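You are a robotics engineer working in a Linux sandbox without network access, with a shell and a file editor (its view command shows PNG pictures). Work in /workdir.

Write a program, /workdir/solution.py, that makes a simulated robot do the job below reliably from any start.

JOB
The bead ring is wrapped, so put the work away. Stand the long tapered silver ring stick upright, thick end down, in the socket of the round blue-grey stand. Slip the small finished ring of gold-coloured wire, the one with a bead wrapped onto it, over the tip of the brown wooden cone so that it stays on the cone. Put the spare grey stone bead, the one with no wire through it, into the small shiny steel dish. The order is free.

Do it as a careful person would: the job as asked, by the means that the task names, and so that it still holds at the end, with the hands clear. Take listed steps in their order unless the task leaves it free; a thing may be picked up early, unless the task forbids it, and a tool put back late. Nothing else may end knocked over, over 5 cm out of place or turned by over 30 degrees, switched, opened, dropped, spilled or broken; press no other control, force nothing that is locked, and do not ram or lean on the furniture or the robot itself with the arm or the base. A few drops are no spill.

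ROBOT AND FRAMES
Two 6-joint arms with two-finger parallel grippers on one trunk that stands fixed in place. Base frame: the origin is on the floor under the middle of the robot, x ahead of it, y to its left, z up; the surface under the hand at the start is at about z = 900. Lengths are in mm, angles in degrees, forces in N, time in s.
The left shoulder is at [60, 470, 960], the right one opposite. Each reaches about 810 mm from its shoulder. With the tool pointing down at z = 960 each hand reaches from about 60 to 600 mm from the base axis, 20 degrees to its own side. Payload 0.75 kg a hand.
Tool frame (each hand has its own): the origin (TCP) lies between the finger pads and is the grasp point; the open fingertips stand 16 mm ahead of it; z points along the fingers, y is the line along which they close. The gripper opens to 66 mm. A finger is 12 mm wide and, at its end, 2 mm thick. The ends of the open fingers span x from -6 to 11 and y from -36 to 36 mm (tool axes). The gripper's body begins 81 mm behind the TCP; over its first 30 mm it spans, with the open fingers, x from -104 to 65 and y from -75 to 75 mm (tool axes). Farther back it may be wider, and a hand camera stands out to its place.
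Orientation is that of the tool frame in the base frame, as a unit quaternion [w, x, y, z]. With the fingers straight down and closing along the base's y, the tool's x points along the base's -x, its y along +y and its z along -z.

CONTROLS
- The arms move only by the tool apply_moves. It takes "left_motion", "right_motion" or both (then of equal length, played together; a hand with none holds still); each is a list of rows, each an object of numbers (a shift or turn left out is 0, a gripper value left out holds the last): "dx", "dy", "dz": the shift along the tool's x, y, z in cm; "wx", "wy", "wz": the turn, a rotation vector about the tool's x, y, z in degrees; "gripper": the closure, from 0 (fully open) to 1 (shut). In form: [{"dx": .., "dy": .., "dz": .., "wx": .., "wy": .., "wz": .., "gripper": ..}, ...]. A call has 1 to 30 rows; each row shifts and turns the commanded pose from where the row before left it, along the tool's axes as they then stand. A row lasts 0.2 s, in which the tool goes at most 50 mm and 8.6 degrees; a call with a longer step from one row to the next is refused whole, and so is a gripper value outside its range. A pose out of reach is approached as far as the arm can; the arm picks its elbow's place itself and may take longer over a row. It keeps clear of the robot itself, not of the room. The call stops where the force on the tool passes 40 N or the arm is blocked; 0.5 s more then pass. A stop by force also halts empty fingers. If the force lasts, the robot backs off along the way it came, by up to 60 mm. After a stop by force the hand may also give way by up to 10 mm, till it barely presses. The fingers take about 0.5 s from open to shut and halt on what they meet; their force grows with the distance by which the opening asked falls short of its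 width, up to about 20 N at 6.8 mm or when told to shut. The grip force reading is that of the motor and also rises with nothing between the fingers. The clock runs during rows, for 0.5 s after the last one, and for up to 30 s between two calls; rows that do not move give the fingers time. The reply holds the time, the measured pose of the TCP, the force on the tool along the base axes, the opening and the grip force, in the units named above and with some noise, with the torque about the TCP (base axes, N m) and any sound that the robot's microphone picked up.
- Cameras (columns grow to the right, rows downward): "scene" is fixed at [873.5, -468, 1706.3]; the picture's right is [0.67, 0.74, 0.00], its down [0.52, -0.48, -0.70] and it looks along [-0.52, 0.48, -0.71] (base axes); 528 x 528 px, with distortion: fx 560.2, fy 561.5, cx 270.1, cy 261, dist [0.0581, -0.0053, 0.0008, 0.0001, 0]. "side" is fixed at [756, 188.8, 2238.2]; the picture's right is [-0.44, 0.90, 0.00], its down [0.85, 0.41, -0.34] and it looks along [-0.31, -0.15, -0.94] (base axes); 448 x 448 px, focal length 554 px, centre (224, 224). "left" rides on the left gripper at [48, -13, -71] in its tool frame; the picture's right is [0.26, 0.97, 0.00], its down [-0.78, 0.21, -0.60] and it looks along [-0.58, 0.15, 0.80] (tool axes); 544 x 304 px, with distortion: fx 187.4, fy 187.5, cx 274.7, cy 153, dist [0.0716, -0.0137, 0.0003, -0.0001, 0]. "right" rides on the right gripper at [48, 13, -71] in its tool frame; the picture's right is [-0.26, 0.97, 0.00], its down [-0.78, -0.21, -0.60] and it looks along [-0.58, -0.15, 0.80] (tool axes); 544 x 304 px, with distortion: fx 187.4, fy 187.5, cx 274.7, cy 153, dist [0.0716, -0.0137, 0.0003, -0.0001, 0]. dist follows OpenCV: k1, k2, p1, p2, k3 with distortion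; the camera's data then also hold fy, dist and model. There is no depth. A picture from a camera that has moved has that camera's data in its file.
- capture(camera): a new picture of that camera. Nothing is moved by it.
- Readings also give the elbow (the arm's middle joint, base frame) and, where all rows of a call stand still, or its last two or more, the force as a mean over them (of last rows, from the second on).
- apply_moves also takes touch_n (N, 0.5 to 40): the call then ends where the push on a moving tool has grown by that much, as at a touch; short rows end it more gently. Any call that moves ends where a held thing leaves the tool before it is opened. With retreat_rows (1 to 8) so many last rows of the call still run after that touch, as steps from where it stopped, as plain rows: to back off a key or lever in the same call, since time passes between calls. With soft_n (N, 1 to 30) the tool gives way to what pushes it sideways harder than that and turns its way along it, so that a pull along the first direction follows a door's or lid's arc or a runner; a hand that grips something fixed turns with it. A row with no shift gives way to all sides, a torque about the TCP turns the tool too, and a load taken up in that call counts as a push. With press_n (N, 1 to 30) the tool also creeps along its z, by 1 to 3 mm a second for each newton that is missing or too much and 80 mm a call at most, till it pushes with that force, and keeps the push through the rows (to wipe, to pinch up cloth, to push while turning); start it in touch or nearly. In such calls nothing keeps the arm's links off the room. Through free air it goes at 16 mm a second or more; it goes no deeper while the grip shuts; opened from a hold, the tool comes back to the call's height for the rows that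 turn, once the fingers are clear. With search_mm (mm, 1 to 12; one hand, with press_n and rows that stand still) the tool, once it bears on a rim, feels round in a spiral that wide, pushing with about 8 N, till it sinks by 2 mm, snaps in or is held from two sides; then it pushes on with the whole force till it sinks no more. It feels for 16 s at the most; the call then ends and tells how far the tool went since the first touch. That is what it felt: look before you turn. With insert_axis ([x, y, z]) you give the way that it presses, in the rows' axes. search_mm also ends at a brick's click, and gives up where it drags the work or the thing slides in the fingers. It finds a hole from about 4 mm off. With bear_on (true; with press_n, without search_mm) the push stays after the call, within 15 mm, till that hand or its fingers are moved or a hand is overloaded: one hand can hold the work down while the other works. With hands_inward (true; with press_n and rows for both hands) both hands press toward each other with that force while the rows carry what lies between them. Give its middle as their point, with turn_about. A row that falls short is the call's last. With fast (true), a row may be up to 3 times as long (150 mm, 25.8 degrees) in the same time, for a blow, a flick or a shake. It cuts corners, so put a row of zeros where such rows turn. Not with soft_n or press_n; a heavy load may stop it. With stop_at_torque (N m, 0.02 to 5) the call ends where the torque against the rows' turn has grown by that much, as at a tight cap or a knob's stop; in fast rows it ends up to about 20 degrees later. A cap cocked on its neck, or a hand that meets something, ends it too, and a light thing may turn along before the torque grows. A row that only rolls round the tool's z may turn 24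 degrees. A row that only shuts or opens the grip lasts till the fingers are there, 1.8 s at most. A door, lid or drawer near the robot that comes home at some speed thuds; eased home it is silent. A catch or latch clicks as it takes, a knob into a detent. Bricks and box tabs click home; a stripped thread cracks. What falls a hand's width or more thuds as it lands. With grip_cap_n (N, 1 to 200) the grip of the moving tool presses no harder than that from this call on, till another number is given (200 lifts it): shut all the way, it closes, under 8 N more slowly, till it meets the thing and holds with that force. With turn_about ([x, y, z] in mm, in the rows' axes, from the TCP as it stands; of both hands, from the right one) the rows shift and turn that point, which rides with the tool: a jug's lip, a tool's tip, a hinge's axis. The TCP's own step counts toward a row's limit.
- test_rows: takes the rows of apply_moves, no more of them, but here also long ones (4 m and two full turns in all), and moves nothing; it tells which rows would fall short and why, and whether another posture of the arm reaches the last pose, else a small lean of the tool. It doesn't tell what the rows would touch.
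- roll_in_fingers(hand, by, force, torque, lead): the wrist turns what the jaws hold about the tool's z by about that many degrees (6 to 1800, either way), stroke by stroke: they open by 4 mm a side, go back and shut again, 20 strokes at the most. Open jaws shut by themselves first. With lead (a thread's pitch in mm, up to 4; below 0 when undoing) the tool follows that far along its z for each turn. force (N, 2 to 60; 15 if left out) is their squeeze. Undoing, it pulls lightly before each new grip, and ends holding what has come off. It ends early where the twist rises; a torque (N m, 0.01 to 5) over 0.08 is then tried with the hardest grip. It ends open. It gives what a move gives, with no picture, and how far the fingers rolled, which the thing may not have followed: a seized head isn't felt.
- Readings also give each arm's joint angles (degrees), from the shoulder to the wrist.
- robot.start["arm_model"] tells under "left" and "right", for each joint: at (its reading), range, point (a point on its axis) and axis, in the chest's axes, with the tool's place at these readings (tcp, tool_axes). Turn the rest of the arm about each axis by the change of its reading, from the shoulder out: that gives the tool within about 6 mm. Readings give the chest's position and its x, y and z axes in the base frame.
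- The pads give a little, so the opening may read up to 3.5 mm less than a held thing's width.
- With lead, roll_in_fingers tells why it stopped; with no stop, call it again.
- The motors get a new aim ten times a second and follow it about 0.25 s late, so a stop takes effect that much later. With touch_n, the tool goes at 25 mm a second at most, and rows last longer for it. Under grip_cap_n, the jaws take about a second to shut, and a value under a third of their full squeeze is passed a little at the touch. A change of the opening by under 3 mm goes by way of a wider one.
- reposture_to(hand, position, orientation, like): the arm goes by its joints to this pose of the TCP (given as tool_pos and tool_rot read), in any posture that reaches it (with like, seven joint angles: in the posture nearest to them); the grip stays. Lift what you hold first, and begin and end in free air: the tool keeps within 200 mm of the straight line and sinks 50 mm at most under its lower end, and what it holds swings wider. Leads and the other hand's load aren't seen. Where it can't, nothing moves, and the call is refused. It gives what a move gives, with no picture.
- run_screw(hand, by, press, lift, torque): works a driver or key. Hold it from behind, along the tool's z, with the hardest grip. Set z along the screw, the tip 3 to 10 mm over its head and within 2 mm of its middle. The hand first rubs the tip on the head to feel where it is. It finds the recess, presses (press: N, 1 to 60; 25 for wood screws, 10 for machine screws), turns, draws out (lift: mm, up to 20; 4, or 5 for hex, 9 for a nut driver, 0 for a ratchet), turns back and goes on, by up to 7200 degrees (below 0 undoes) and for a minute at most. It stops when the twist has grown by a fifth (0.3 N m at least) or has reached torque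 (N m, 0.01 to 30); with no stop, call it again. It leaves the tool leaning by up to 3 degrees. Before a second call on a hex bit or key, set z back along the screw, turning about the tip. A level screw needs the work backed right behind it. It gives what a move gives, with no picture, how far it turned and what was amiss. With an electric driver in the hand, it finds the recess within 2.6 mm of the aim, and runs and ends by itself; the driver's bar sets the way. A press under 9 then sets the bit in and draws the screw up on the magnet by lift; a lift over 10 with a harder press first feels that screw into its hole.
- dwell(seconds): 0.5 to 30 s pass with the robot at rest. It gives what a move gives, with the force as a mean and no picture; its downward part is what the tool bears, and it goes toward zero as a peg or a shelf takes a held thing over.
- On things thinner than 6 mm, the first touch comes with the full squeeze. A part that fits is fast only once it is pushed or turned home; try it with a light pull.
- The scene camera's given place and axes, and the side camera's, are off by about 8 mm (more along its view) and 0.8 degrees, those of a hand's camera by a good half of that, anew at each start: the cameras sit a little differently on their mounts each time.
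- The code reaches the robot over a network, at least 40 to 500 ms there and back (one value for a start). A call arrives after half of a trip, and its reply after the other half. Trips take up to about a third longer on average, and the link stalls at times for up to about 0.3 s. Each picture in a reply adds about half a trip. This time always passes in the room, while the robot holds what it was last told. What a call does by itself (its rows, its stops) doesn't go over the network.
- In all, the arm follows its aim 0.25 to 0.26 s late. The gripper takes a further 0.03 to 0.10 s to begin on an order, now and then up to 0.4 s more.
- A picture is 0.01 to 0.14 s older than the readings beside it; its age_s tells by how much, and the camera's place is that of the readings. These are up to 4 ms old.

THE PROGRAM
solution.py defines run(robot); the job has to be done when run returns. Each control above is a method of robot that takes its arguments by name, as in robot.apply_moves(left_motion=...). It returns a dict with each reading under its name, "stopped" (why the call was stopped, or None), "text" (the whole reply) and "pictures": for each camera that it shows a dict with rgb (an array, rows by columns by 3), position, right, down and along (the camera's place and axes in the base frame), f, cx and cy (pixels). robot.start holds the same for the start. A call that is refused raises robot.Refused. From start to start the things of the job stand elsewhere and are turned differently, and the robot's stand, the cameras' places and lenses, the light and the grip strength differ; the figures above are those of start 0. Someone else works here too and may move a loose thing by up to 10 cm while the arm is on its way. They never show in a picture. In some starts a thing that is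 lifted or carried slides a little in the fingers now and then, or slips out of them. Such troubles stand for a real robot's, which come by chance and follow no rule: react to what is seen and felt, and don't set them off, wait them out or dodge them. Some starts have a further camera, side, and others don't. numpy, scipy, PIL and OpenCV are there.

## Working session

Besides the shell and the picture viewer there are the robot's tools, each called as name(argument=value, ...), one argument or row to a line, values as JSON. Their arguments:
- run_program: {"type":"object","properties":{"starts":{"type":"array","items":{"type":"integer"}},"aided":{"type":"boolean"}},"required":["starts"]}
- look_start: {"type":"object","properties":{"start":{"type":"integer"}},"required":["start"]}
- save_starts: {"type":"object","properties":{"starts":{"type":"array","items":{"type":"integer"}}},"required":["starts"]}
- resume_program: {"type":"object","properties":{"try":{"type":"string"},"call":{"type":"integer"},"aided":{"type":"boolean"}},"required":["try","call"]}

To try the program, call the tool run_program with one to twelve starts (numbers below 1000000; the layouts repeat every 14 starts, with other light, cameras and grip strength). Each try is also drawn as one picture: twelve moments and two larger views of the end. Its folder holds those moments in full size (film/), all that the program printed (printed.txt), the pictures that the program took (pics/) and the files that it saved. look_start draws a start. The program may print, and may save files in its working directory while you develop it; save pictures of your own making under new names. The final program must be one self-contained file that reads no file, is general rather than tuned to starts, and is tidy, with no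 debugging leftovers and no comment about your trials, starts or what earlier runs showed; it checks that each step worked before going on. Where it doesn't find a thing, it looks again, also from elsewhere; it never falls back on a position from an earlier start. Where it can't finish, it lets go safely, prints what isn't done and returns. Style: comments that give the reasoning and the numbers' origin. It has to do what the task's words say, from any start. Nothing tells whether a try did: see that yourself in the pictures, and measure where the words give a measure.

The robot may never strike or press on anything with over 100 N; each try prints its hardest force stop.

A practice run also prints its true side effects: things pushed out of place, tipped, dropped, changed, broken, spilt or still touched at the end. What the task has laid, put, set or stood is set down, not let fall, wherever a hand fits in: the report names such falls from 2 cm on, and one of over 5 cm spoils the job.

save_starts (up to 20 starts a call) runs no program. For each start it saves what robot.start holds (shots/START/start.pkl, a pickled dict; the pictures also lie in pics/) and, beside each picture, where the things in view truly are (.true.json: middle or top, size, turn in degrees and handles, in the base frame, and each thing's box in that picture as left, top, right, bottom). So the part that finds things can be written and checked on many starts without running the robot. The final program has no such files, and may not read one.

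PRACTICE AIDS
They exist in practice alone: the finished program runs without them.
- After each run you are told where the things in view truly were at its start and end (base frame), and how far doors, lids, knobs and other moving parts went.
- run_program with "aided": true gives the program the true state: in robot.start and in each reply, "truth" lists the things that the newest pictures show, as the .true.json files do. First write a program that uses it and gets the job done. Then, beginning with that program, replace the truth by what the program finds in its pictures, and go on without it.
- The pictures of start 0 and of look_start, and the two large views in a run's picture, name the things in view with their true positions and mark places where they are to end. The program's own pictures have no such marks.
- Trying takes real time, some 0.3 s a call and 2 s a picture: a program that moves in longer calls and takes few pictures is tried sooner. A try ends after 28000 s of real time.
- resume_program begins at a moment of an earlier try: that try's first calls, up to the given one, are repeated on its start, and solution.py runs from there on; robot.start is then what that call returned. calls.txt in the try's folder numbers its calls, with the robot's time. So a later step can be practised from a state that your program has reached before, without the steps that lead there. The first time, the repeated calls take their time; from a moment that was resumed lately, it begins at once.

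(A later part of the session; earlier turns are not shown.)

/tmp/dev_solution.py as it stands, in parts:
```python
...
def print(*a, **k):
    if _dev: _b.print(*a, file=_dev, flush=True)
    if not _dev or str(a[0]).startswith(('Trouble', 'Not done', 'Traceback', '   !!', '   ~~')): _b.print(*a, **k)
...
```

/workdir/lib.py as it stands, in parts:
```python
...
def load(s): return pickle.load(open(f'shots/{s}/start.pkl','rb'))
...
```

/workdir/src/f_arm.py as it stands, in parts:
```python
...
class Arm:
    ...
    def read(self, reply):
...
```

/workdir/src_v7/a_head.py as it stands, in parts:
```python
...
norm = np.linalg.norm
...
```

run_program(
  starts=[79,81,82,83,84,85,86,87,88,89,90,91],
  aided=true,
)

```text
start 79: the program ran to its end; ended at 305 s after 122 calls; force stops 0; side effects: none; picture: runs/027_start79/film.png
truly, at the start (base frame, mm): stone bead middle [438.0, -281.0, 903.0], turned 134.0 degrees; weighing dish middle [309.0, -332.0, 915.0], turned 85.0 degrees; wrapped bead ring middle [339.0, 165.0, 904.0], turned 167.0 degrees; ring cone middle [467.0, 85.0, 939.0], turned 80.0 degrees; ring stick middle [645.0, -161.0, 910.0], turned -90.0 degrees; ring stick stand socket top [360.0, -20.0, 912.0], turned -90.0 degrees; ring stick stand middle [360.0, -20.0, 930.0], turned -90.0 degrees
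truly, at the end (base frame, mm): stone bead middle [310.0, -330.0, 907.0], turned -154.0 degrees; weighing dish middle [309.0, -332.0, 915.0], turned 85.0 degrees; wrapped bead ring middle [465.0, 88.0, 943.0], turned 125.0 degrees; ring cone middle [467.0, 85.0, 939.0], turned 80.0 degrees; ring stick middle [360.0, -20.0, 1057.0], turned -41.0 degrees; ring stick stand socket top [360.0, -20.0, 912.0], turned -90.0 degrees; rawhide mallet middle [563.0, 591.0, 919.0], turned 86.0 degrees; steel bench block middle [630.0, 400.0, 909.0], turned -82.0 degrees
truly, parts that move: wire nippers handle turns from 20 (shut) to 0 (open) degrees: 20 at the start, 20 to 20 on the way, 20 at the end

start 81: the program ran to its end; ended at 349 s after 119 calls; force stops 0; side effects: none; picture: runs/027_start81/film.png
truly, at the start (base frame, mm): stone bead middle [374.0, -233.0, 903.0], turned -137.0 degrees; weighing dish middle [305.0, -228.0, 915.0], turned -8.0 degrees; wrapped bead ring middle [262.0, 201.0, 904.0], turned 58.0 degrees; ring cone middle [481.0, 54.0, 939.0], turned 80.0 degrees; ring stick middle [645.0, -111.0, 910.0], turned -90.0 degrees; ring stick stand socket top [360.0, 30.0, 912.0], turned -90.0 degrees; ring stick stand middle [360.0, 30.0, 930.0], turned -90.0 degrees; wire tail middle [245.0, 222.0, 903.0], turned 59.0 degrees
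truly, at the end (base frame, mm): stone bead middle [308.0, -225.0, 907.0], turned -109.0 degrees; weighing dish middle [305.0, -228.0, 915.0], turned -8.0 degrees; wrapped bead ring middle [478.0, 56.0, 942.0], turned 140.0 degrees; ring cone middle [481.0, 54.0, 939.0], turned 80.0 degrees; ring stick middle [360.0, 30.0, 1057.0], turned -39.0 degrees; ring stick stand socket top [360.0, 30.0, 912.0], turned -90.0 degrees; steel bench block middle [630.0, 450.0, 909.0], turned -82.0 degrees; rawhide mallet middle [563.0, 641.0, 919.0], turned 86.0 degrees; measuring drawer middle [456.0, -645.0, 767.0], slid to 0.0 (shut 0.0, open 340.0)
truly, parts that move: measuring drawer slides from 0 (shut) to 340 (open) mm: 0 at the start, 0 to 0 on the way, 0 at the end; wire nippers handle turns from 20 (shut) to 0 (open) degrees: 20 at the start, 20 to 20 on the way, 20 at the end

start 82: the program ran to its end; ended at 315 s after 115 calls; force stops 0; side effects: none; picture: runs/027_start82/film.png
truly, at the start (base frame, mm): stone bead middle [372.0, -311.0, 903.0], turned 133.0 degrees; weighing dish middle [458.0, -371.0, 915.0], turned -45.0 degrees; wrapped bead ring middle [300.0, 126.0, 904.0], turned 131.0 degrees; ring cone middle [423.0, 220.0, 939.0], turned -25.0 degrees; ring stick middle [645.0, -161.0, 910.0], turned -90.0 degrees; ring stick stand socket top [360.0, -20.0, 912.0], turned -90.0 degrees; ring stick stand middle [360.0, -20.0, 930.0], turned -90.0 degrees; rawhide mallet middle [563.0, 591.0, 919.0], turned 86.0 degrees; steel bench block middle [630.0, 400.0, 909.0], turned -82.0 degrees; green ring box lid middle [720.0, 540.0, 932.0], turned to -0.0 degrees (shut 0.0, open 95.0); ring box middle [720.0, 540.0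, 912.0], turned -90.0 degrees
truly, at the end (base frame, mm): stone bead middle [458.0, -371.0, 907.0], turned -168.0 degrees; weighing dish middle [458.0, -371.0, 915.0], turned -45.0 degrees; ring cone middle [423.0, 220.0, 939.0], turned -25.0 degrees; ring stick middle [360.0, -20.0, 1057.0], turned -41.0 degrees; ring stick stand socket top [360.0, -20.0, 912.0], turned -90.0 degrees; rawhide mallet middle [563.0, 591.0, 919.0], turned 86.0 degrees; steel bench block middle [630.0, 400.0, 909.0], turned -82.0 degrees
truly, parts that move: green ring box lid turns from 0 (shut) to 95 (open) degrees: -0 at the start, -0 to -0 on the way, -0 at the end; chain-nose pliers handle turns from 34 (shut) to 0 (open) degrees: 34 at the start, 34 to 34 on the way, 34 at the end; wire nippers handle turns from 20 (shut) to 0 (open) degrees: 20 at the start, 20 to 20 on the way, 20 at the end

start 83: the program ran to its end; ended at 340 s after 118 calls; force stops 0; side effects: none; picture: runs/027_start83/film.png
truly, at the start (base frame, mm): stone bead middle [285.0, -99.0, 903.0], turned -45.0 degrees; weighing dish middle [329.0, -239.0, 915.0], turned 71.0 degrees; wrapped bead ring middle [282.0, 14.0, 904.0], turned -162.0 degrees; ring cone middle [416.0, 153.0, 939.0], turned -112.0 degrees; ring stick middle [645.0, -111.0, 910.0], turned -90.0 degrees; ring stick stand socket top [360.0, 30.0, 912.0], turned -90.0 degrees; ring stick stand middle [360.0, 30.0, 930.0], turned -90.0 degrees; wire tail middle [281.0, -13.0, 903.0], turned -161.0 degrees
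truly, at the end (base frame, mm): stone bead middle [331.0, -240.0, 907.0], turned 40.0 degrees; weighing dish middle [329.0, -239.0, 915.0], turned 71.0 degrees; wrapped bead ring middle [414.0, 156.0, 944.0], turned 132.0 degrees; ring cone middle [416.0, 153.0, 939.0], turned -112.0 degrees; ring stick middle [360.0, 30.0, 1057.0], turned -38.0 degrees; ring stick stand socket top [360.0, 30.0, 912.0], turned -90.0 degrees; wire tail middle [389.0, 146.0, 940.0], turned 130.0 degrees; steel bench block middle [630.0, 450.0, 909.0], turned -82.0 degrees; rawhide mallet middle [563.0, 641.0, 919.0], turned 86.0 degrees
truly, parts that move: measuring drawer slides from 0 (shut) to 340 (open) mm: 0 at the start, 0 to 0 on the way, 0 at the end; wire nippers handle turns from 20 (shut) to 0 (open) degrees: 20 at the start, 20 to 20 on the way, 20 at the end

start 84: the program ran to its end; ended at 373 s after 126 calls; force stops 0; side effects: none; picture: runs/027_start84/film.png
truly, at the start (base frame, mm): stone bead middle [255.0, -116.0, 903.0], turned -6.0 degrees; weighing dish middle [457.0, -153.0, 915.0], turned 130.0 degrees; wrapped bead ring middle [317.0, 301.0, 904.0], turned 0.0 degrees; ring cone middle [420.0, 323.0, 939.0], turned -112.0 degrees; ring stick middle [645.0, 39.0, 910.0], turned -90.0 degrees; ring stick stand socket top [360.0, 180.0, 912.0], turned -90.0 degrees; ring stick stand middle [360.0, 180.0, 930.0], turned -90.0 degrees
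truly, at the end (base frame, mm): stone bead middle [457.0, -152.0, 907.0], turned 39.0 degrees; weighing dish middle [457.0, -153.0, 915.0], turned 130.0 degrees; wrapped bead ring middle [399.0, 395.0, 943.0], turned 164.0 degrees; ring cone middle [402.0, 394.0, 939.0], turned -112.0 degrees; ring stick middle [360.0, 179.0, 1057.0], turned -112.0 degrees; ring stick stand socket top [360.0, 180.0, 912.0], turned -90.0 degrees; ring stick stand middle [360.0, 180.0, 930.0], turned -90.0 degrees; steel bench block middle [630.0, 600.0, 909.0], turned -82.0 degrees; bench brush middle [641.0, -512.0, 907.0], turned 5.0 degrees
truly, parts that move: measuring drawer slides from 0 (shut) to 340 (open) mm: 0 at the start, 0 to 0 on the way, 0 at the end; chain-nose pliers handle turns from 34 (shut) to 0 (open) degrees: 34 at the start, 34 to 34 on the way, 34 at the end; wire nippers handle turns from 20 (shut) to 0 (open) degrees: 20 at the start, 20 to 20 on the way, 20 at the end

start 85: the program ran to its end; ended at 308 s after 113 calls; force stops 0; side effects: none; picture: runs/027_start85/film.png
truly, at the start (base frame, mm): stone bead middle [285.0, -406.0, 903.0], turned -43.0 degrees; weighing dish middle [469.0, -376.0, 915.0], turned -32.0 degrees; wrapped bead ring middle [369.0, 69.0, 904.0], turned -59.0 degrees; ring cone middle [436.0, 23.0, 939.0], turned -107.0 degrees; ring stick middle [645.0, -211.0, 910.0], turned -90.0 degrees; ring stick stand socket top [360.0, -70.0, 912.0], turned -90.0 degrees; rawhide mallet middle [563.0, 541.0, 919.0], turned 86.0 degrees; steel bench block middle [630.0, 350.0, 909.0], turned -82.0 degrees; ring stick stand middle [360.0, -70.0, 930.0], turned -90.0 degrees; green ring box lid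 middle [720.0, 490.0, 932.0], turned to -0.0 degrees (shut 0.0, open 95.0); ring box middle [720.0, 490.0, 912.0], turned -90.0 degrees
truly, at the end (base frame, mm): stone bead middle [470.0, -376.0, 907.0], turned 12.0 degrees; weighing dish middle [469.0, -376.0, 915.0], turned -32.0 degrees; wrapped bead ring middle [462.0, 67.0, 942.0], turned -47.0 degrees; ring cone middle [460.0, 70.0, 939.0], turned -103.0 degrees; ring stick middle [360.0, -70.0, 1057.0], turned -46.0 degrees; ring stick stand socket top [360.0, -70.0, 912.0], turned -90.0 degrees; steel bench block middle [630.0, 350.0, 909.0], turned -82.0 degrees
truly, parts that move: green ring box lid turns from 0 (shut) to 95 (open) degrees: -0 at the start, -0 to -0 on the way, -0 at the end; chain-nose pliers handle turns from 34 (shut) to 0 (open) degrees: 34 at the start, 34 to 34 on the way, 34 at the end; measuring drawer slides from 0 (shut) to 340 (open) mm: 0 at the start, 0 to 0 on the way, 0 at the end; wire nippers handle turns from 20 (shut) to 0 (open) degrees: 20 at the start, 20 to 20 on the way, 20 at the end

start 86: the program ran to its end; ended at 404 s after 149 calls; force stops 0; side effects: none; picture: runs/027_start86/film.png
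truly, at the start (base frame, mm): stone bead middle [466.0, -262.0, 903.0], turned 144.0 degrees; weighing dish middle [417.0, -363.0, 915.0], turned 9.0 degrees; wrapped bead ring middle [304.0, 69.0, 904.0], turned 20.0 degrees; ring cone middle [471.0, 121.0, 939.0], turned 177.0 degrees; ring stick middle [645.0, -161.0, 910.0], turned -90.0 degrees; ring stick stand socket top [360.0, -20.0, 912.0], turned -90.0 degrees; ring stick stand middle [360.0, -20.0, 930.0], turned -90.0 degrees
truly, at the end (base frame, mm): stone bead middle [416.0, -363.0, 907.0], turned -164.0 degrees; weighing dish middle [417.0, -363.0, 915.0], turned 9.0 degrees; wrapped bead ring middle [564.0, 148.0, 942.0], turned 153.0 degrees; ring cone middle [567.0, 146.0, 939.0], turned 176.0 degrees; ring stick middle [360.0, -20.0, 1057.0], turned -41.0 degrees; ring stick stand socket top [360.0, -20.0, 912.0], turned -90.0 degrees; steel bench block middle [630.0, 400.0, 909.0], turned -82.0 degrees
truly, parts that move: wire nippers handle turns from 20 (shut) to 0 (open) degrees: 20 at the start, 20 to 20 on the way, 20 at the end; rings drawer slides from 0 (shut) to 340 (open) mm: 0 at the start, 0 to 0 on the way, 0 at the end; green ring box lid turns from 0 (shut) to 95 (open) degrees: -0 at the start, -0 to -0 on the way, -0 at the end

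start 87: the program ran to its end; ended at 319 s after 110 calls; force stops 0; side effects: none; picture: runs/027_start87/film.png
truly, at the start (base frame, mm): stone bead middle [388.0, -265.0, 903.0], turned 177.0 degrees; weighing dish middle [457.0, -388.0, 915.0], turned -176.0 degrees; wrapped bead ring middle [273.0, 142.0, 904.0], turned 138.0 degrees; ring cone middle [438.0, 170.0, 939.0], turned -166.0 degrees; ring stick middle [645.0, -211.0, 910.0], turned -90.0 degrees; ring stick stand socket top [360.0, -70.0, 912.0], turned -90.0 degrees; ring stick stand middle [360.0, -70.0, 930.0], turned -90.0 degrees; rawhide mallet middle [563.0, 541.0, 919.0], turned 86.0 degrees; rings drawer middle [458.0, 445.0, 767.0], slid to 0.0 (shut 0.0, open 340.0); steel bench block middle [630.0, 350.0, 909.0], turned -82.0 degrees
truly, at the end (base frame, mm): stone bead middle [456.0, -388.0, 907.0], turned -170.0 degrees; weighing dish middle [457.0, -388.0, 915.0], turned -176.0 degrees; wrapped bead ring middle [435.0, 172.0, 943.0], turned 138.0 degrees; ring cone middle [438.0, 170.0, 939.0], turned -166.0 degrees; ring stick middle [360.0, -70.0, 1057.0], turned -43.0 degrees; ring stick stand socket top [360.0, -70.0, 912.0], turned -90.0 degrees; rawhide mallet middle [563.0, 541.0, 919.0], turned 86.0 degrees; steel bench block middle [630.0, 350.0, 909.0], turned -82.0 degrees
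truly, parts that move: rings drawer slides from 0 (shut) to 340 (open) mm: 0 at the start, 0 to 0 on the way, 0 at the end; chain-nose pliers handle turns from 34 (shut) to 0 (open) degrees: 34 at the start, 34 to 34 on the way, 34 at the end; wire nippers handle turns from 20 (shut) to 0 (open) degrees: 20 at the start, 20 to 20 on the way, 20 at the end; green ring box lid turns from 0 (shut) to 95 (open) degrees: -0 at the start, -0 to -0 on the way, -0 at the end

start 88: the program ran to its end; ended at 342 s after 122 calls; force stops 0; side effects: none; picture: runs/027_start88/film.png
truly, at the start (base frame, mm): stone bead middle [428.0, -210.0, 903.0], turned 123.0 degrees; weighing dish middle [300.0, -263.0, 915.0], turned -173.0 degrees; wrapped bead ring middle [369.0, 254.0, 904.0], turned -116.0 degrees; ring cone middle [438.0, 187.0, 939.0], turned 106.0 degrees; ring stick middle [645.0, -111.0, 910.0], turned -90.0 degrees; ring stick stand socket top [360.0, 30.0, 912.0], turned -90.0 degrees; ring stick stand middle [360.0, 30.0, 930.0], turned -90.0 degrees
truly, at the end (base frame, mm): stone bead middle [301.0, -263.0, 907.0], turned -140.0 degrees; weighing dish middle [300.0, -263.0, 915.0], turned -173.0 degrees; wrapped bead ring middle [435.0, 189.0, 942.0], turned 144.0 degrees; ring cone middle [438.0, 187.0, 939.0], turned 106.0 degrees; ring stick middle [360.0, 30.0, 1057.0], turned -39.0 degrees; ring stick stand socket top [360.0, 30.0, 912.0], turned -90.0 degrees; wire tail middle [413.0, 174.0, 938.0], turned 142.0 degrees; steel bench block middle [630.0, 450.0, 909.0], turned -82.0 degrees; measuring drawer middle [456.0, -645.0, 767.0], slid to 0.0 (shut 0.0, open 340.0)
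truly, parts that move: rings drawer slides from 0 (shut) to 340 (open) mm: 0 at the start, 0 to 0 on the way, 0 at the end; wire nippers handle turns from 20 (shut) to 0 (open) degrees: 20 at the start, 20 to 20 on the way, 20 at the end; measuring drawer slides from 0 (shut) to 340 (open) mm: 0 at the start, 0 to 0 on the way, 0 at the end

start 89: the program ran to its end; ended at 325 s after 125 calls; force stops 0; side effects: none; picture: runs/027_start89/film.png
truly, at the start (base frame, mm): stone bead middle [304.0, -139.0, 903.0], turned -79.0 degrees; weighing dish middle [347.0, -366.0, 915.0], turned 91.0 degrees; wrapped bead ring middle [301.0, 119.0, 904.0], turned 74.0 degrees; ring cone middle [424.0, 191.0, 939.0], turned 7.0 degrees; ring stick middle [645.0, -161.0, 910.0], turned -90.0 degrees; ring stick stand socket top [360.0, -20.0, 912.0], turned -90.0 degrees; ring stick stand middle [360.0, -20.0, 930.0], turned -90.0 degrees
truly, at the end (base frame, mm): stone bead middle [347.0, -366.0, 907.0], turned 18.0 degrees; weighing dish middle [347.0, -366.0, 915.0], turned 91.0 degrees; wrapped bead ring middle [463.0, 114.0, 942.0], turned 137.0 degrees; ring cone middle [465.0, 112.0, 939.0], turned 5.0 degrees; ring stick middle [360.0, -20.0, 1057.0], turned -41.0 degrees; ring stick stand socket top [360.0, -20.0, 912.0], turned -90.0 degrees; rawhide mallet middle [563.0, 591.0, 919.0], turned 86.0 degrees; steel bench block middle [630.0, 400.0, 909.0], turned -82.0 degrees; wire tail middle [439.0, 102.0, 937.0], turned 136.0 degrees
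truly, parts that move: rings drawer slides from 0 (shut) to 340 (open) mm: 0 at the start, 0 to 0 on the way, 0 at the end; wire nippers handle turns from 20 (shut) to 0 (open) degrees: 20 at the start, 20 to 20 on the way, 20 at the end

start 90: the program ran to its end; ended at 308 s after 115 calls; force stops 0; side effects: none; picture: runs/027_start90/film.png
truly, at the start (base frame, mm): stone bead middle [382.0, -163.0, 903.0], turned 133.0 degrees; weighing dish middle [473.0, -393.0, 915.0], turned -168.0 degrees; wrapped bead ring middle [386.0, 133.0, 904.0], turned -111.0 degrees; ring cone middle [481.0, -12.0, 939.0], turned -1.0 degrees; ring stick middle [645.0, -161.0, 910.0], turned -90.0 degrees; ring stick stand socket top [360.0, -20.0, 912.0], turned -90.0 degrees; rawhide mallet middle [563.0, 591.0, 919.0], turned 86.0 degrees; steel bench block middle [630.0, 400.0, 909.0], turned -82.0 degrees; ring stick stand middle [360.0, -20.0, 930.0], turned -90.0 degrees; green ring box lid middle [720.0, 540.0, 932.0], turned to -0.0 degrees (shut 0.0, open 95.0); ring box middle [720.0, 540.0, 912.0], turned -90.0 degrees
truly, at the end (base frame, mm): stone bead middle [474.0, -392.0, 907.0], turned -171.0 degrees; weighing dish middle [473.0, -393.0, 915.0], turned -168.0 degrees; wrapped bead ring middle [481.0, -11.0, 944.0], turned 132.0 degrees; ring cone middle [484.0, -14.0, 939.0], turned -1.0 degrees; ring stick middle [360.0, -20.0, 1057.0], turned -41.0 degrees; ring stick stand socket top [360.0, -20.0, 912.0], turned -90.0 degrees; rawhide mallet middle [563.0, 591.0, 919.0], turned 86.0 degrees; steel bench block middle [630.0, 400.0, 909.0], turned -82.0 degrees
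truly, parts that move: green ring box lid turns from 0 (shut) to 95 (open) degrees: -0 at the start, -0 to -0 on the way, -0 at the end; chain-nose pliers handle turns from 34 (shut) to 0 (open) degrees: 34 at the start, 34 to 34 on the way, 34 at the end; wire nippers handle turns from 20 (shut) to 0 (open) degrees: 20 at the start, 20 to 20 on the way, 20 at the end

start 91: the program ran to its end; ended at 302 s after 118 calls; force stops 0; side effects: none; picture: runs/027_start91/film.png
truly, at the start (base frame, mm): stone bead middle [441.0, -371.0, 903.0], turned 132.0 degrees; weighing dish middle [315.0, -342.0, 915.0], turned 16.0 degrees; wrapped bead ring middle [315.0, 105.0, 904.0], turned -99.0 degrees; ring cone middle [437.0, 197.0, 939.0], turned 20.0 degrees; ring stick middle [645.0, -161.0, 910.0], turned -90.0 degrees; ring stick stand socket top [360.0, -20.0, 912.0], turned -90.0 degrees; ring stick stand middle [360.0, -20.0, 930.0], turned -90.0 degrees; wire tail middle [339.0, 92.0, 903.0], turned -97.0 degrees
truly, at the end (base frame, mm): stone bead middle [316.0, -346.0, 907.0], turned -156.0 degrees; weighing dish middle [315.0, -342.0, 915.0], turned 15.0 degrees; wrapped bead ring middle [435.0, 200.0, 944.0], turned 132.0 degrees; ring cone middle [437.0, 197.0, 939.0], turned 20.0 degrees; ring stick middle [360.0, -20.0, 1057.0], turned -40.0 degrees; ring stick stand socket top [360.0, -20.0, 912.0], turned -90.0 degrees; rawhide mallet middle [563.0, 591.0, 919.0], turned 86.0 degrees; steel bench block middle [630.0, 400.0, 909.0], turned -82.0 degrees
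truly, parts that move: rings drawer slides from 0 (shut) to 340 (open) mm: 0 at the start, 0 to 0 on the way, 0 at the end; chain-nose pliers handle turns from 34 (shut) to 0 (open) degrees: 34 at the start, 34 to 34 on the way, 34 at the end; wire nippers handle turns from 20 (shut) to 0 (open) degrees: 20 at the start, 20 to 20 on the way, 20 at the end; green ring box lid turns from 0 (shut) to 95 (open) degrees: -0 at the start, -0 to -0 on the way, -0 at the end; measuring drawer slides from 0 (shut) to 340 (open) mm: 0 at the start, 0 to 0 on the way, 0 at the end
```

```bash
cd /workdir && cat > chk.py <<'E'
import sys,glob,pickle,numpy as np,re
for d in sorted(glob.glob(f'/workdir/runs/{sys.argv[1]}_start*')):
    log=pickle.load(open(d+'/log.pkl','rb')); last={}; fmax=0
    for n,kw,r in log:
        t=r.get('truth')
        if t:
            for x in (t['things'] if isinstance(t,dict) else t): last[x['name']]=x
        for s in ('left','right'):
            if s+'_force' in r: fmax=max(fmax,np.linalg.norm(r[s+'_force']))
    m=lambda n: np.array(last[n].get('middle',last[n].get('top')))
    txt=open(d+'/dev.txt').read()
    f=re.findall(r'FINDS .*\] (-?[\d.]+)',txt)
    print(d.split('/')[-1], 'bead-dish',(m('stone bead')-m('weighing dish')).round(),'ring-cone',(m('wrapped bead ring')-m('ring cone')).round(),'fmax',round(fmax),'finds',f[-5:],'troubles',txt.count('Trouble'))
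E
python3 chk.py 025; python3 chk.py 027; ls runs/027_start82/film | tail -3
```

```text
09_230s.png
10_276s.png
11_315s.pngTraceback (most recent call last):
  File "/workdir/chk.py", line 13, in <module>
    print(d.split('/')[-1], 'bead-dish',(m('stone bead')-m('weighing dish')).round(),'ring-cone',(m('wrapped bead ring')-m('ring cone')).round(),'fmax',round(fmax),'finds',f[-5:],'troubles',txt.count('Trouble'))
                                         ~~~~~~~~~~~~~~~^~~~~~~~~~~~~~~~~~~
TypeError: unsupported operand type(s) for -: 'NoneType' and 'NoneType'
Traceback (most recent call last):
  File "/workdir/chk.py", line 13, in <module>
    print(d.split('/')[-1], 'bead-dish',(m('stone bead')-m('weighing dish')).round(),'ring-cone',(m('wrapped bead ring')-m('ring cone')).round(),'fmax',round(fmax),'finds',f[-5:],'troubles',txt.count('Trouble'))
                                         ~~~~~~~~~~~~~~~^~~~~~~~~~~~~~~~~~~
TypeError: unsupported operand type(s) for -: 'NoneType' and 'NoneType'
```

View /workdir/runs/027_start82/film.png

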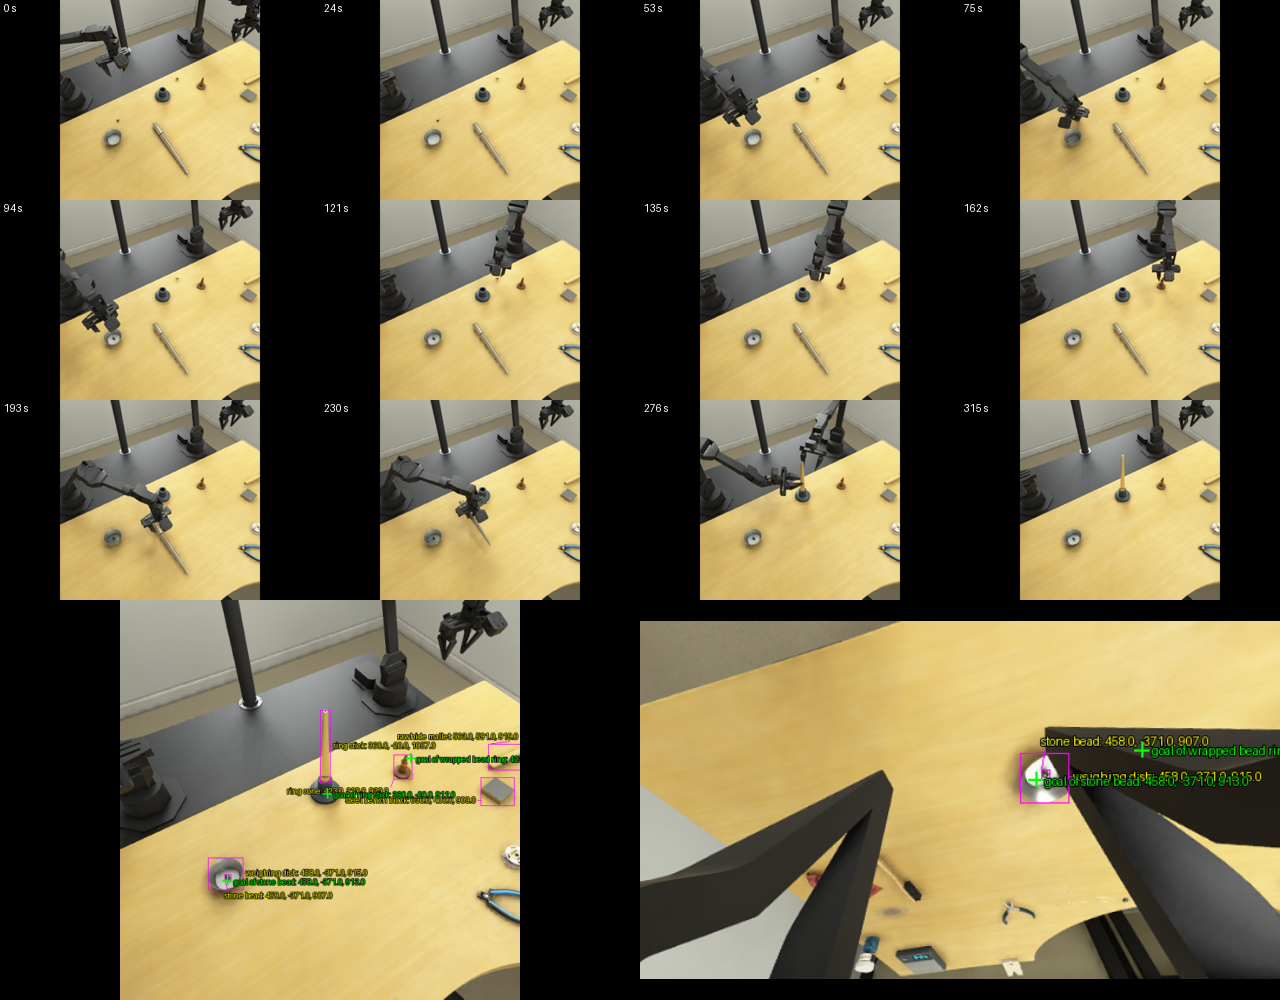

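```bash
cd /workdir && python3 - <<'E'
import pickle
log=pickle.load(open('runs/027_start82/log.pkl','rb'))
t=[r['truth'] for n,k,r in log if r.get('truth')]
for x in t[0] if isinstance(t[0],list) else t[0]['things']: print(str(x)[:260])
E
```

```text
{'name': 'stone bead', 'centre': [372.0, -311.0, 903.0], 'size': [15.0, 11.0, 6.0], 'yaw': 133.0, 'tilt': 0, 'foot_top_z': [900.0, 906.0]}
{'name': 'weighing dish', 'centre': [458.0, -371.0, 915.0], 'size': [84.0, 84.0, 29.0], 'yaw': -45.0, 'tilt': 0, 'foot_top_z': [900.0, 929.0]}
{'name': 'wrapped bead ring', 'centre': [300.0, 126.0, 904.0], 'size': [27.0, 21.0, 11.0], 'yaw': 131.0, 'tilt': 10, 'foot_top_z': [896.0, 912.0]}
{'name': 'ring cone', 'centre': [423.0, 220.0, 939.0], 'size': [54.0, 54.0, 78.0], 'yaw': -25.0, 'tilt': 0, 'foot_top_z': [900.0, 978.0]}
{'name': 'ring stick', 'centre': [645.0, -161.0, 910.0], 'size': [25.0, 25.0, 290.0], 'yaw': -90.0, 'tilt': 92, 'foot_top_z': [891.0, 929.0]}
{'name': 'ring stick stand socket', 'top': [360.0, -20.0, 912.0], 'size': [27.0, 27.0], 'yaw': -90.0}
{'name': 'ring stick stand', 'centre': [360.0, -20.0, 930.0], 'size': [90.0, 90.0, 60.0], 'yaw': -90.0, 'tilt': 0, 'foot_top_z': [900.0, 960.0]}
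{'name': 'rawhide mallet', 'centre': [563.0, 591.0, 919.0], 'size': [275.0, 76.0, 39.0], 'yaw': 86.0, 'tilt': 0, 'foot_top_z': [899.0, 939.0]}
{'name': 'steel bench block', 'centre': [630.0, 400.0, 909.0], 'size': [64.0, 64.0, 19.0], 'yaw': -82.0, 'tilt': 0, 'foot_top_z': [900.0, 919.0]}
{'name': 'green ring box lid', 'centre': [720.0, 540.0, 932.0], 'handles': [[695.0, 540.0, 931.0]], 'moves': 'turns', 'axis': [0.0, 1.0, 0.0], 'pivot': [746.0, 540.0, 924.0], 'now': -0.0, 'shut_open': [0.0, 95.0]}
{'name': 'ring box', 'centre': [720.0, 540.0, 912.0], 'size': [50.0, 50.0, 24.0], 'yaw': -90.0, 'tilt': 0, 'foot_top_z': [900.0, 924.0]}
```

```bash
cd /workdir && sed -i "s/last\[n\].get('middle',last\[n\].get('top'))/last[n]['centre']/; s/'fmax',/'tilt',last['ring stick']['tilt'],last['wrapped bead ring']['tilt'],'fmax',/" chk.py && python3 chk.py 025; python3 chk.py 027
```

```text
025_start67 bead-dish [ 1.  1. -8.] ring-cone [-3.  1.  3.] tilt 0 9 fmax 24 finds ['0.07', '0.91', '0.58', '0.22', '0.74'] troubles 0
025_start68 bead-dish [ 1.  1. -8.] ring-cone [-3.  1.  3.] tilt 0 2 fmax 27 finds ['0.95', '0.76', '0.66', '0.44', '0.72'] troubles 0
025_start69 bead-dish [-1.  0. -8.] ring-cone [-3.  2.  3.] tilt 0 5 fmax 27 finds ['0.93', '0.92', '0.63', '0.36', '0.72'] troubles 0
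025_start70 bead-dish [ 0. -2. -8.] ring-cone [-4.  1.  4.] tilt 0 9 fmax 23 finds ['0.84', '0.81', '0.66', '0.12', '0.8'] troubles 0
025_start71 bead-dish [ 2.  2. -8.] ring-cone [ 3. -3.  3.] tilt 0 7 fmax 26 finds ['0.93', '0.8', '0.23', '0.68', '0.74'] troubles 0
025_start72 bead-dish [ 0.  0. -8.] ring-cone [-3.  2.  3.] tilt 0 8 fmax 31 finds ['0.97', '0.92', '0.63', '0.6', '0.73'] troubles 0
025_start73 bead-dish [-1.  0. -8.] ring-cone [-3.  2.  3.] tilt 0 7 fmax 26 finds ['0.9', '0.76', '0.68', '0.45', '0.79'] troubles 0
025_start74 bead-dish [-1.  2. -8.] ring-cone [-3.  2.  3.] tilt 0 9 fmax 27 finds ['0.81', '0.89', '0.68', '0.44', '0.74'] troubles 0
025_start75 bead-dish [ 0.  0. -8.] ring-cone [-3.  2.  3.] tilt 0 8 fmax 27 finds ['0.95', '0.85', '0.53', '0.3', '0.74'] troubles 0
025_start76 bead-dish [ 1.  2. -8.] ring-cone [-3.  3.  5.] tilt 0 14 fmax 30 finds ['0.94', '0.84', '0.35', '0.41', '0.75'] troubles 0
025_start77 bead-dish [ 1.  1. -8.] ring-cone [-2.  2.  3.] tilt 0 9 fmax 23 finds ['0.98', '0.88', '0.42', '0.47', '0.77'] troubles 0
025_start78 bead-dish [ 3.  2. -8.] ring-cone [-2.  2.  4.] tilt 0 11 fmax 25 finds ['0.85', '0.77', '0.65', '0.65', '0.82'] troubles 0
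027_start79 bead-dish [ 1.  2. -8.] ring-cone [-2.  3.  4.] tilt 0 12 fmax 26 finds ['0.84', '0.8', '0.52', '0.31', '0.73'] troubles 0
027_start81 bead-dish [ 3.  3. -8.] ring-cone [-3.  2.  3.] tilt 0 8 fmax 22 finds ['0.12', '0.96', '0.69', '0.66', '0.76'] troubles 0
027_start82 bead-dish [ 0.  0. -8.] ring-cone [-3.  2.  3.] tilt 0 8 fmax 25 finds ['0.87', '0.69', '0.56', '0.21', '0.71'] troubles 0
027_start83 bead-dish [ 2. -1. -8.] ring-cone [-2.  3.  5.] tilt 0 12 fmax 25 finds ['0.95', '0.95', '0.47', '0.29', '0.75'] troubles 0
027_start84 bead-dish [ 0.  1. -8.] ring-cone [-3.  1.  4.] tilt 0 4 fmax 32 finds ['0.86', '0.93', '0.56', '0.27', '0.83'] troubles 0
027_start85 bead-dish [ 1.  0. -8.] ring-cone [ 2. -3.  3.] tilt 0 8 fmax 30 finds ['0.89', '0.85', '0.17', '0.74', '0.81'] troubles 0
027_start86 bead-dish [-1.  0. -8.] ring-cone [-3.  2.  3.] tilt 0 8 fmax 29 finds ['0.84', '0.76', '0.19', '0.54', '0.77'] troubles 0
027_start87 bead-dish [-1.  0. -8.] ring-cone [-3.  2.  4.] tilt 0 8 fmax 17 finds ['0.89', '0.73', '0.62', '0.5', '0.76'] troubles 0
027_start88 bead-dish [ 1.  0. -8.] ring-cone [-3.  2.  3.] tilt 0 8 fmax 29 finds ['0.7', '0.9', '0.64', '0.22', '0.75'] troubles 0
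027_start89 bead-dish [ 0.  0. -8.] ring-cone [-2.  2.  3.] tilt 0 7 fmax 25 finds ['0.89', '0.78', '0.61', '0.34', '0.74'] troubles 0
027_start90 bead-dish [ 1.  1. -8.] ring-cone [-3.  3.  5.] tilt 0 14 fmax 30 finds ['0.96', '0.86', '0.56', '0.55', '0.77'] troubles 0
027_start91 bead-dish [ 1. -4. -8.] ring-cone [-2.  3.  5.] tilt 0 14 fmax 27 finds ['0.97', '0.8', '0.48', '0.27', '0.73'] troubles 0
```

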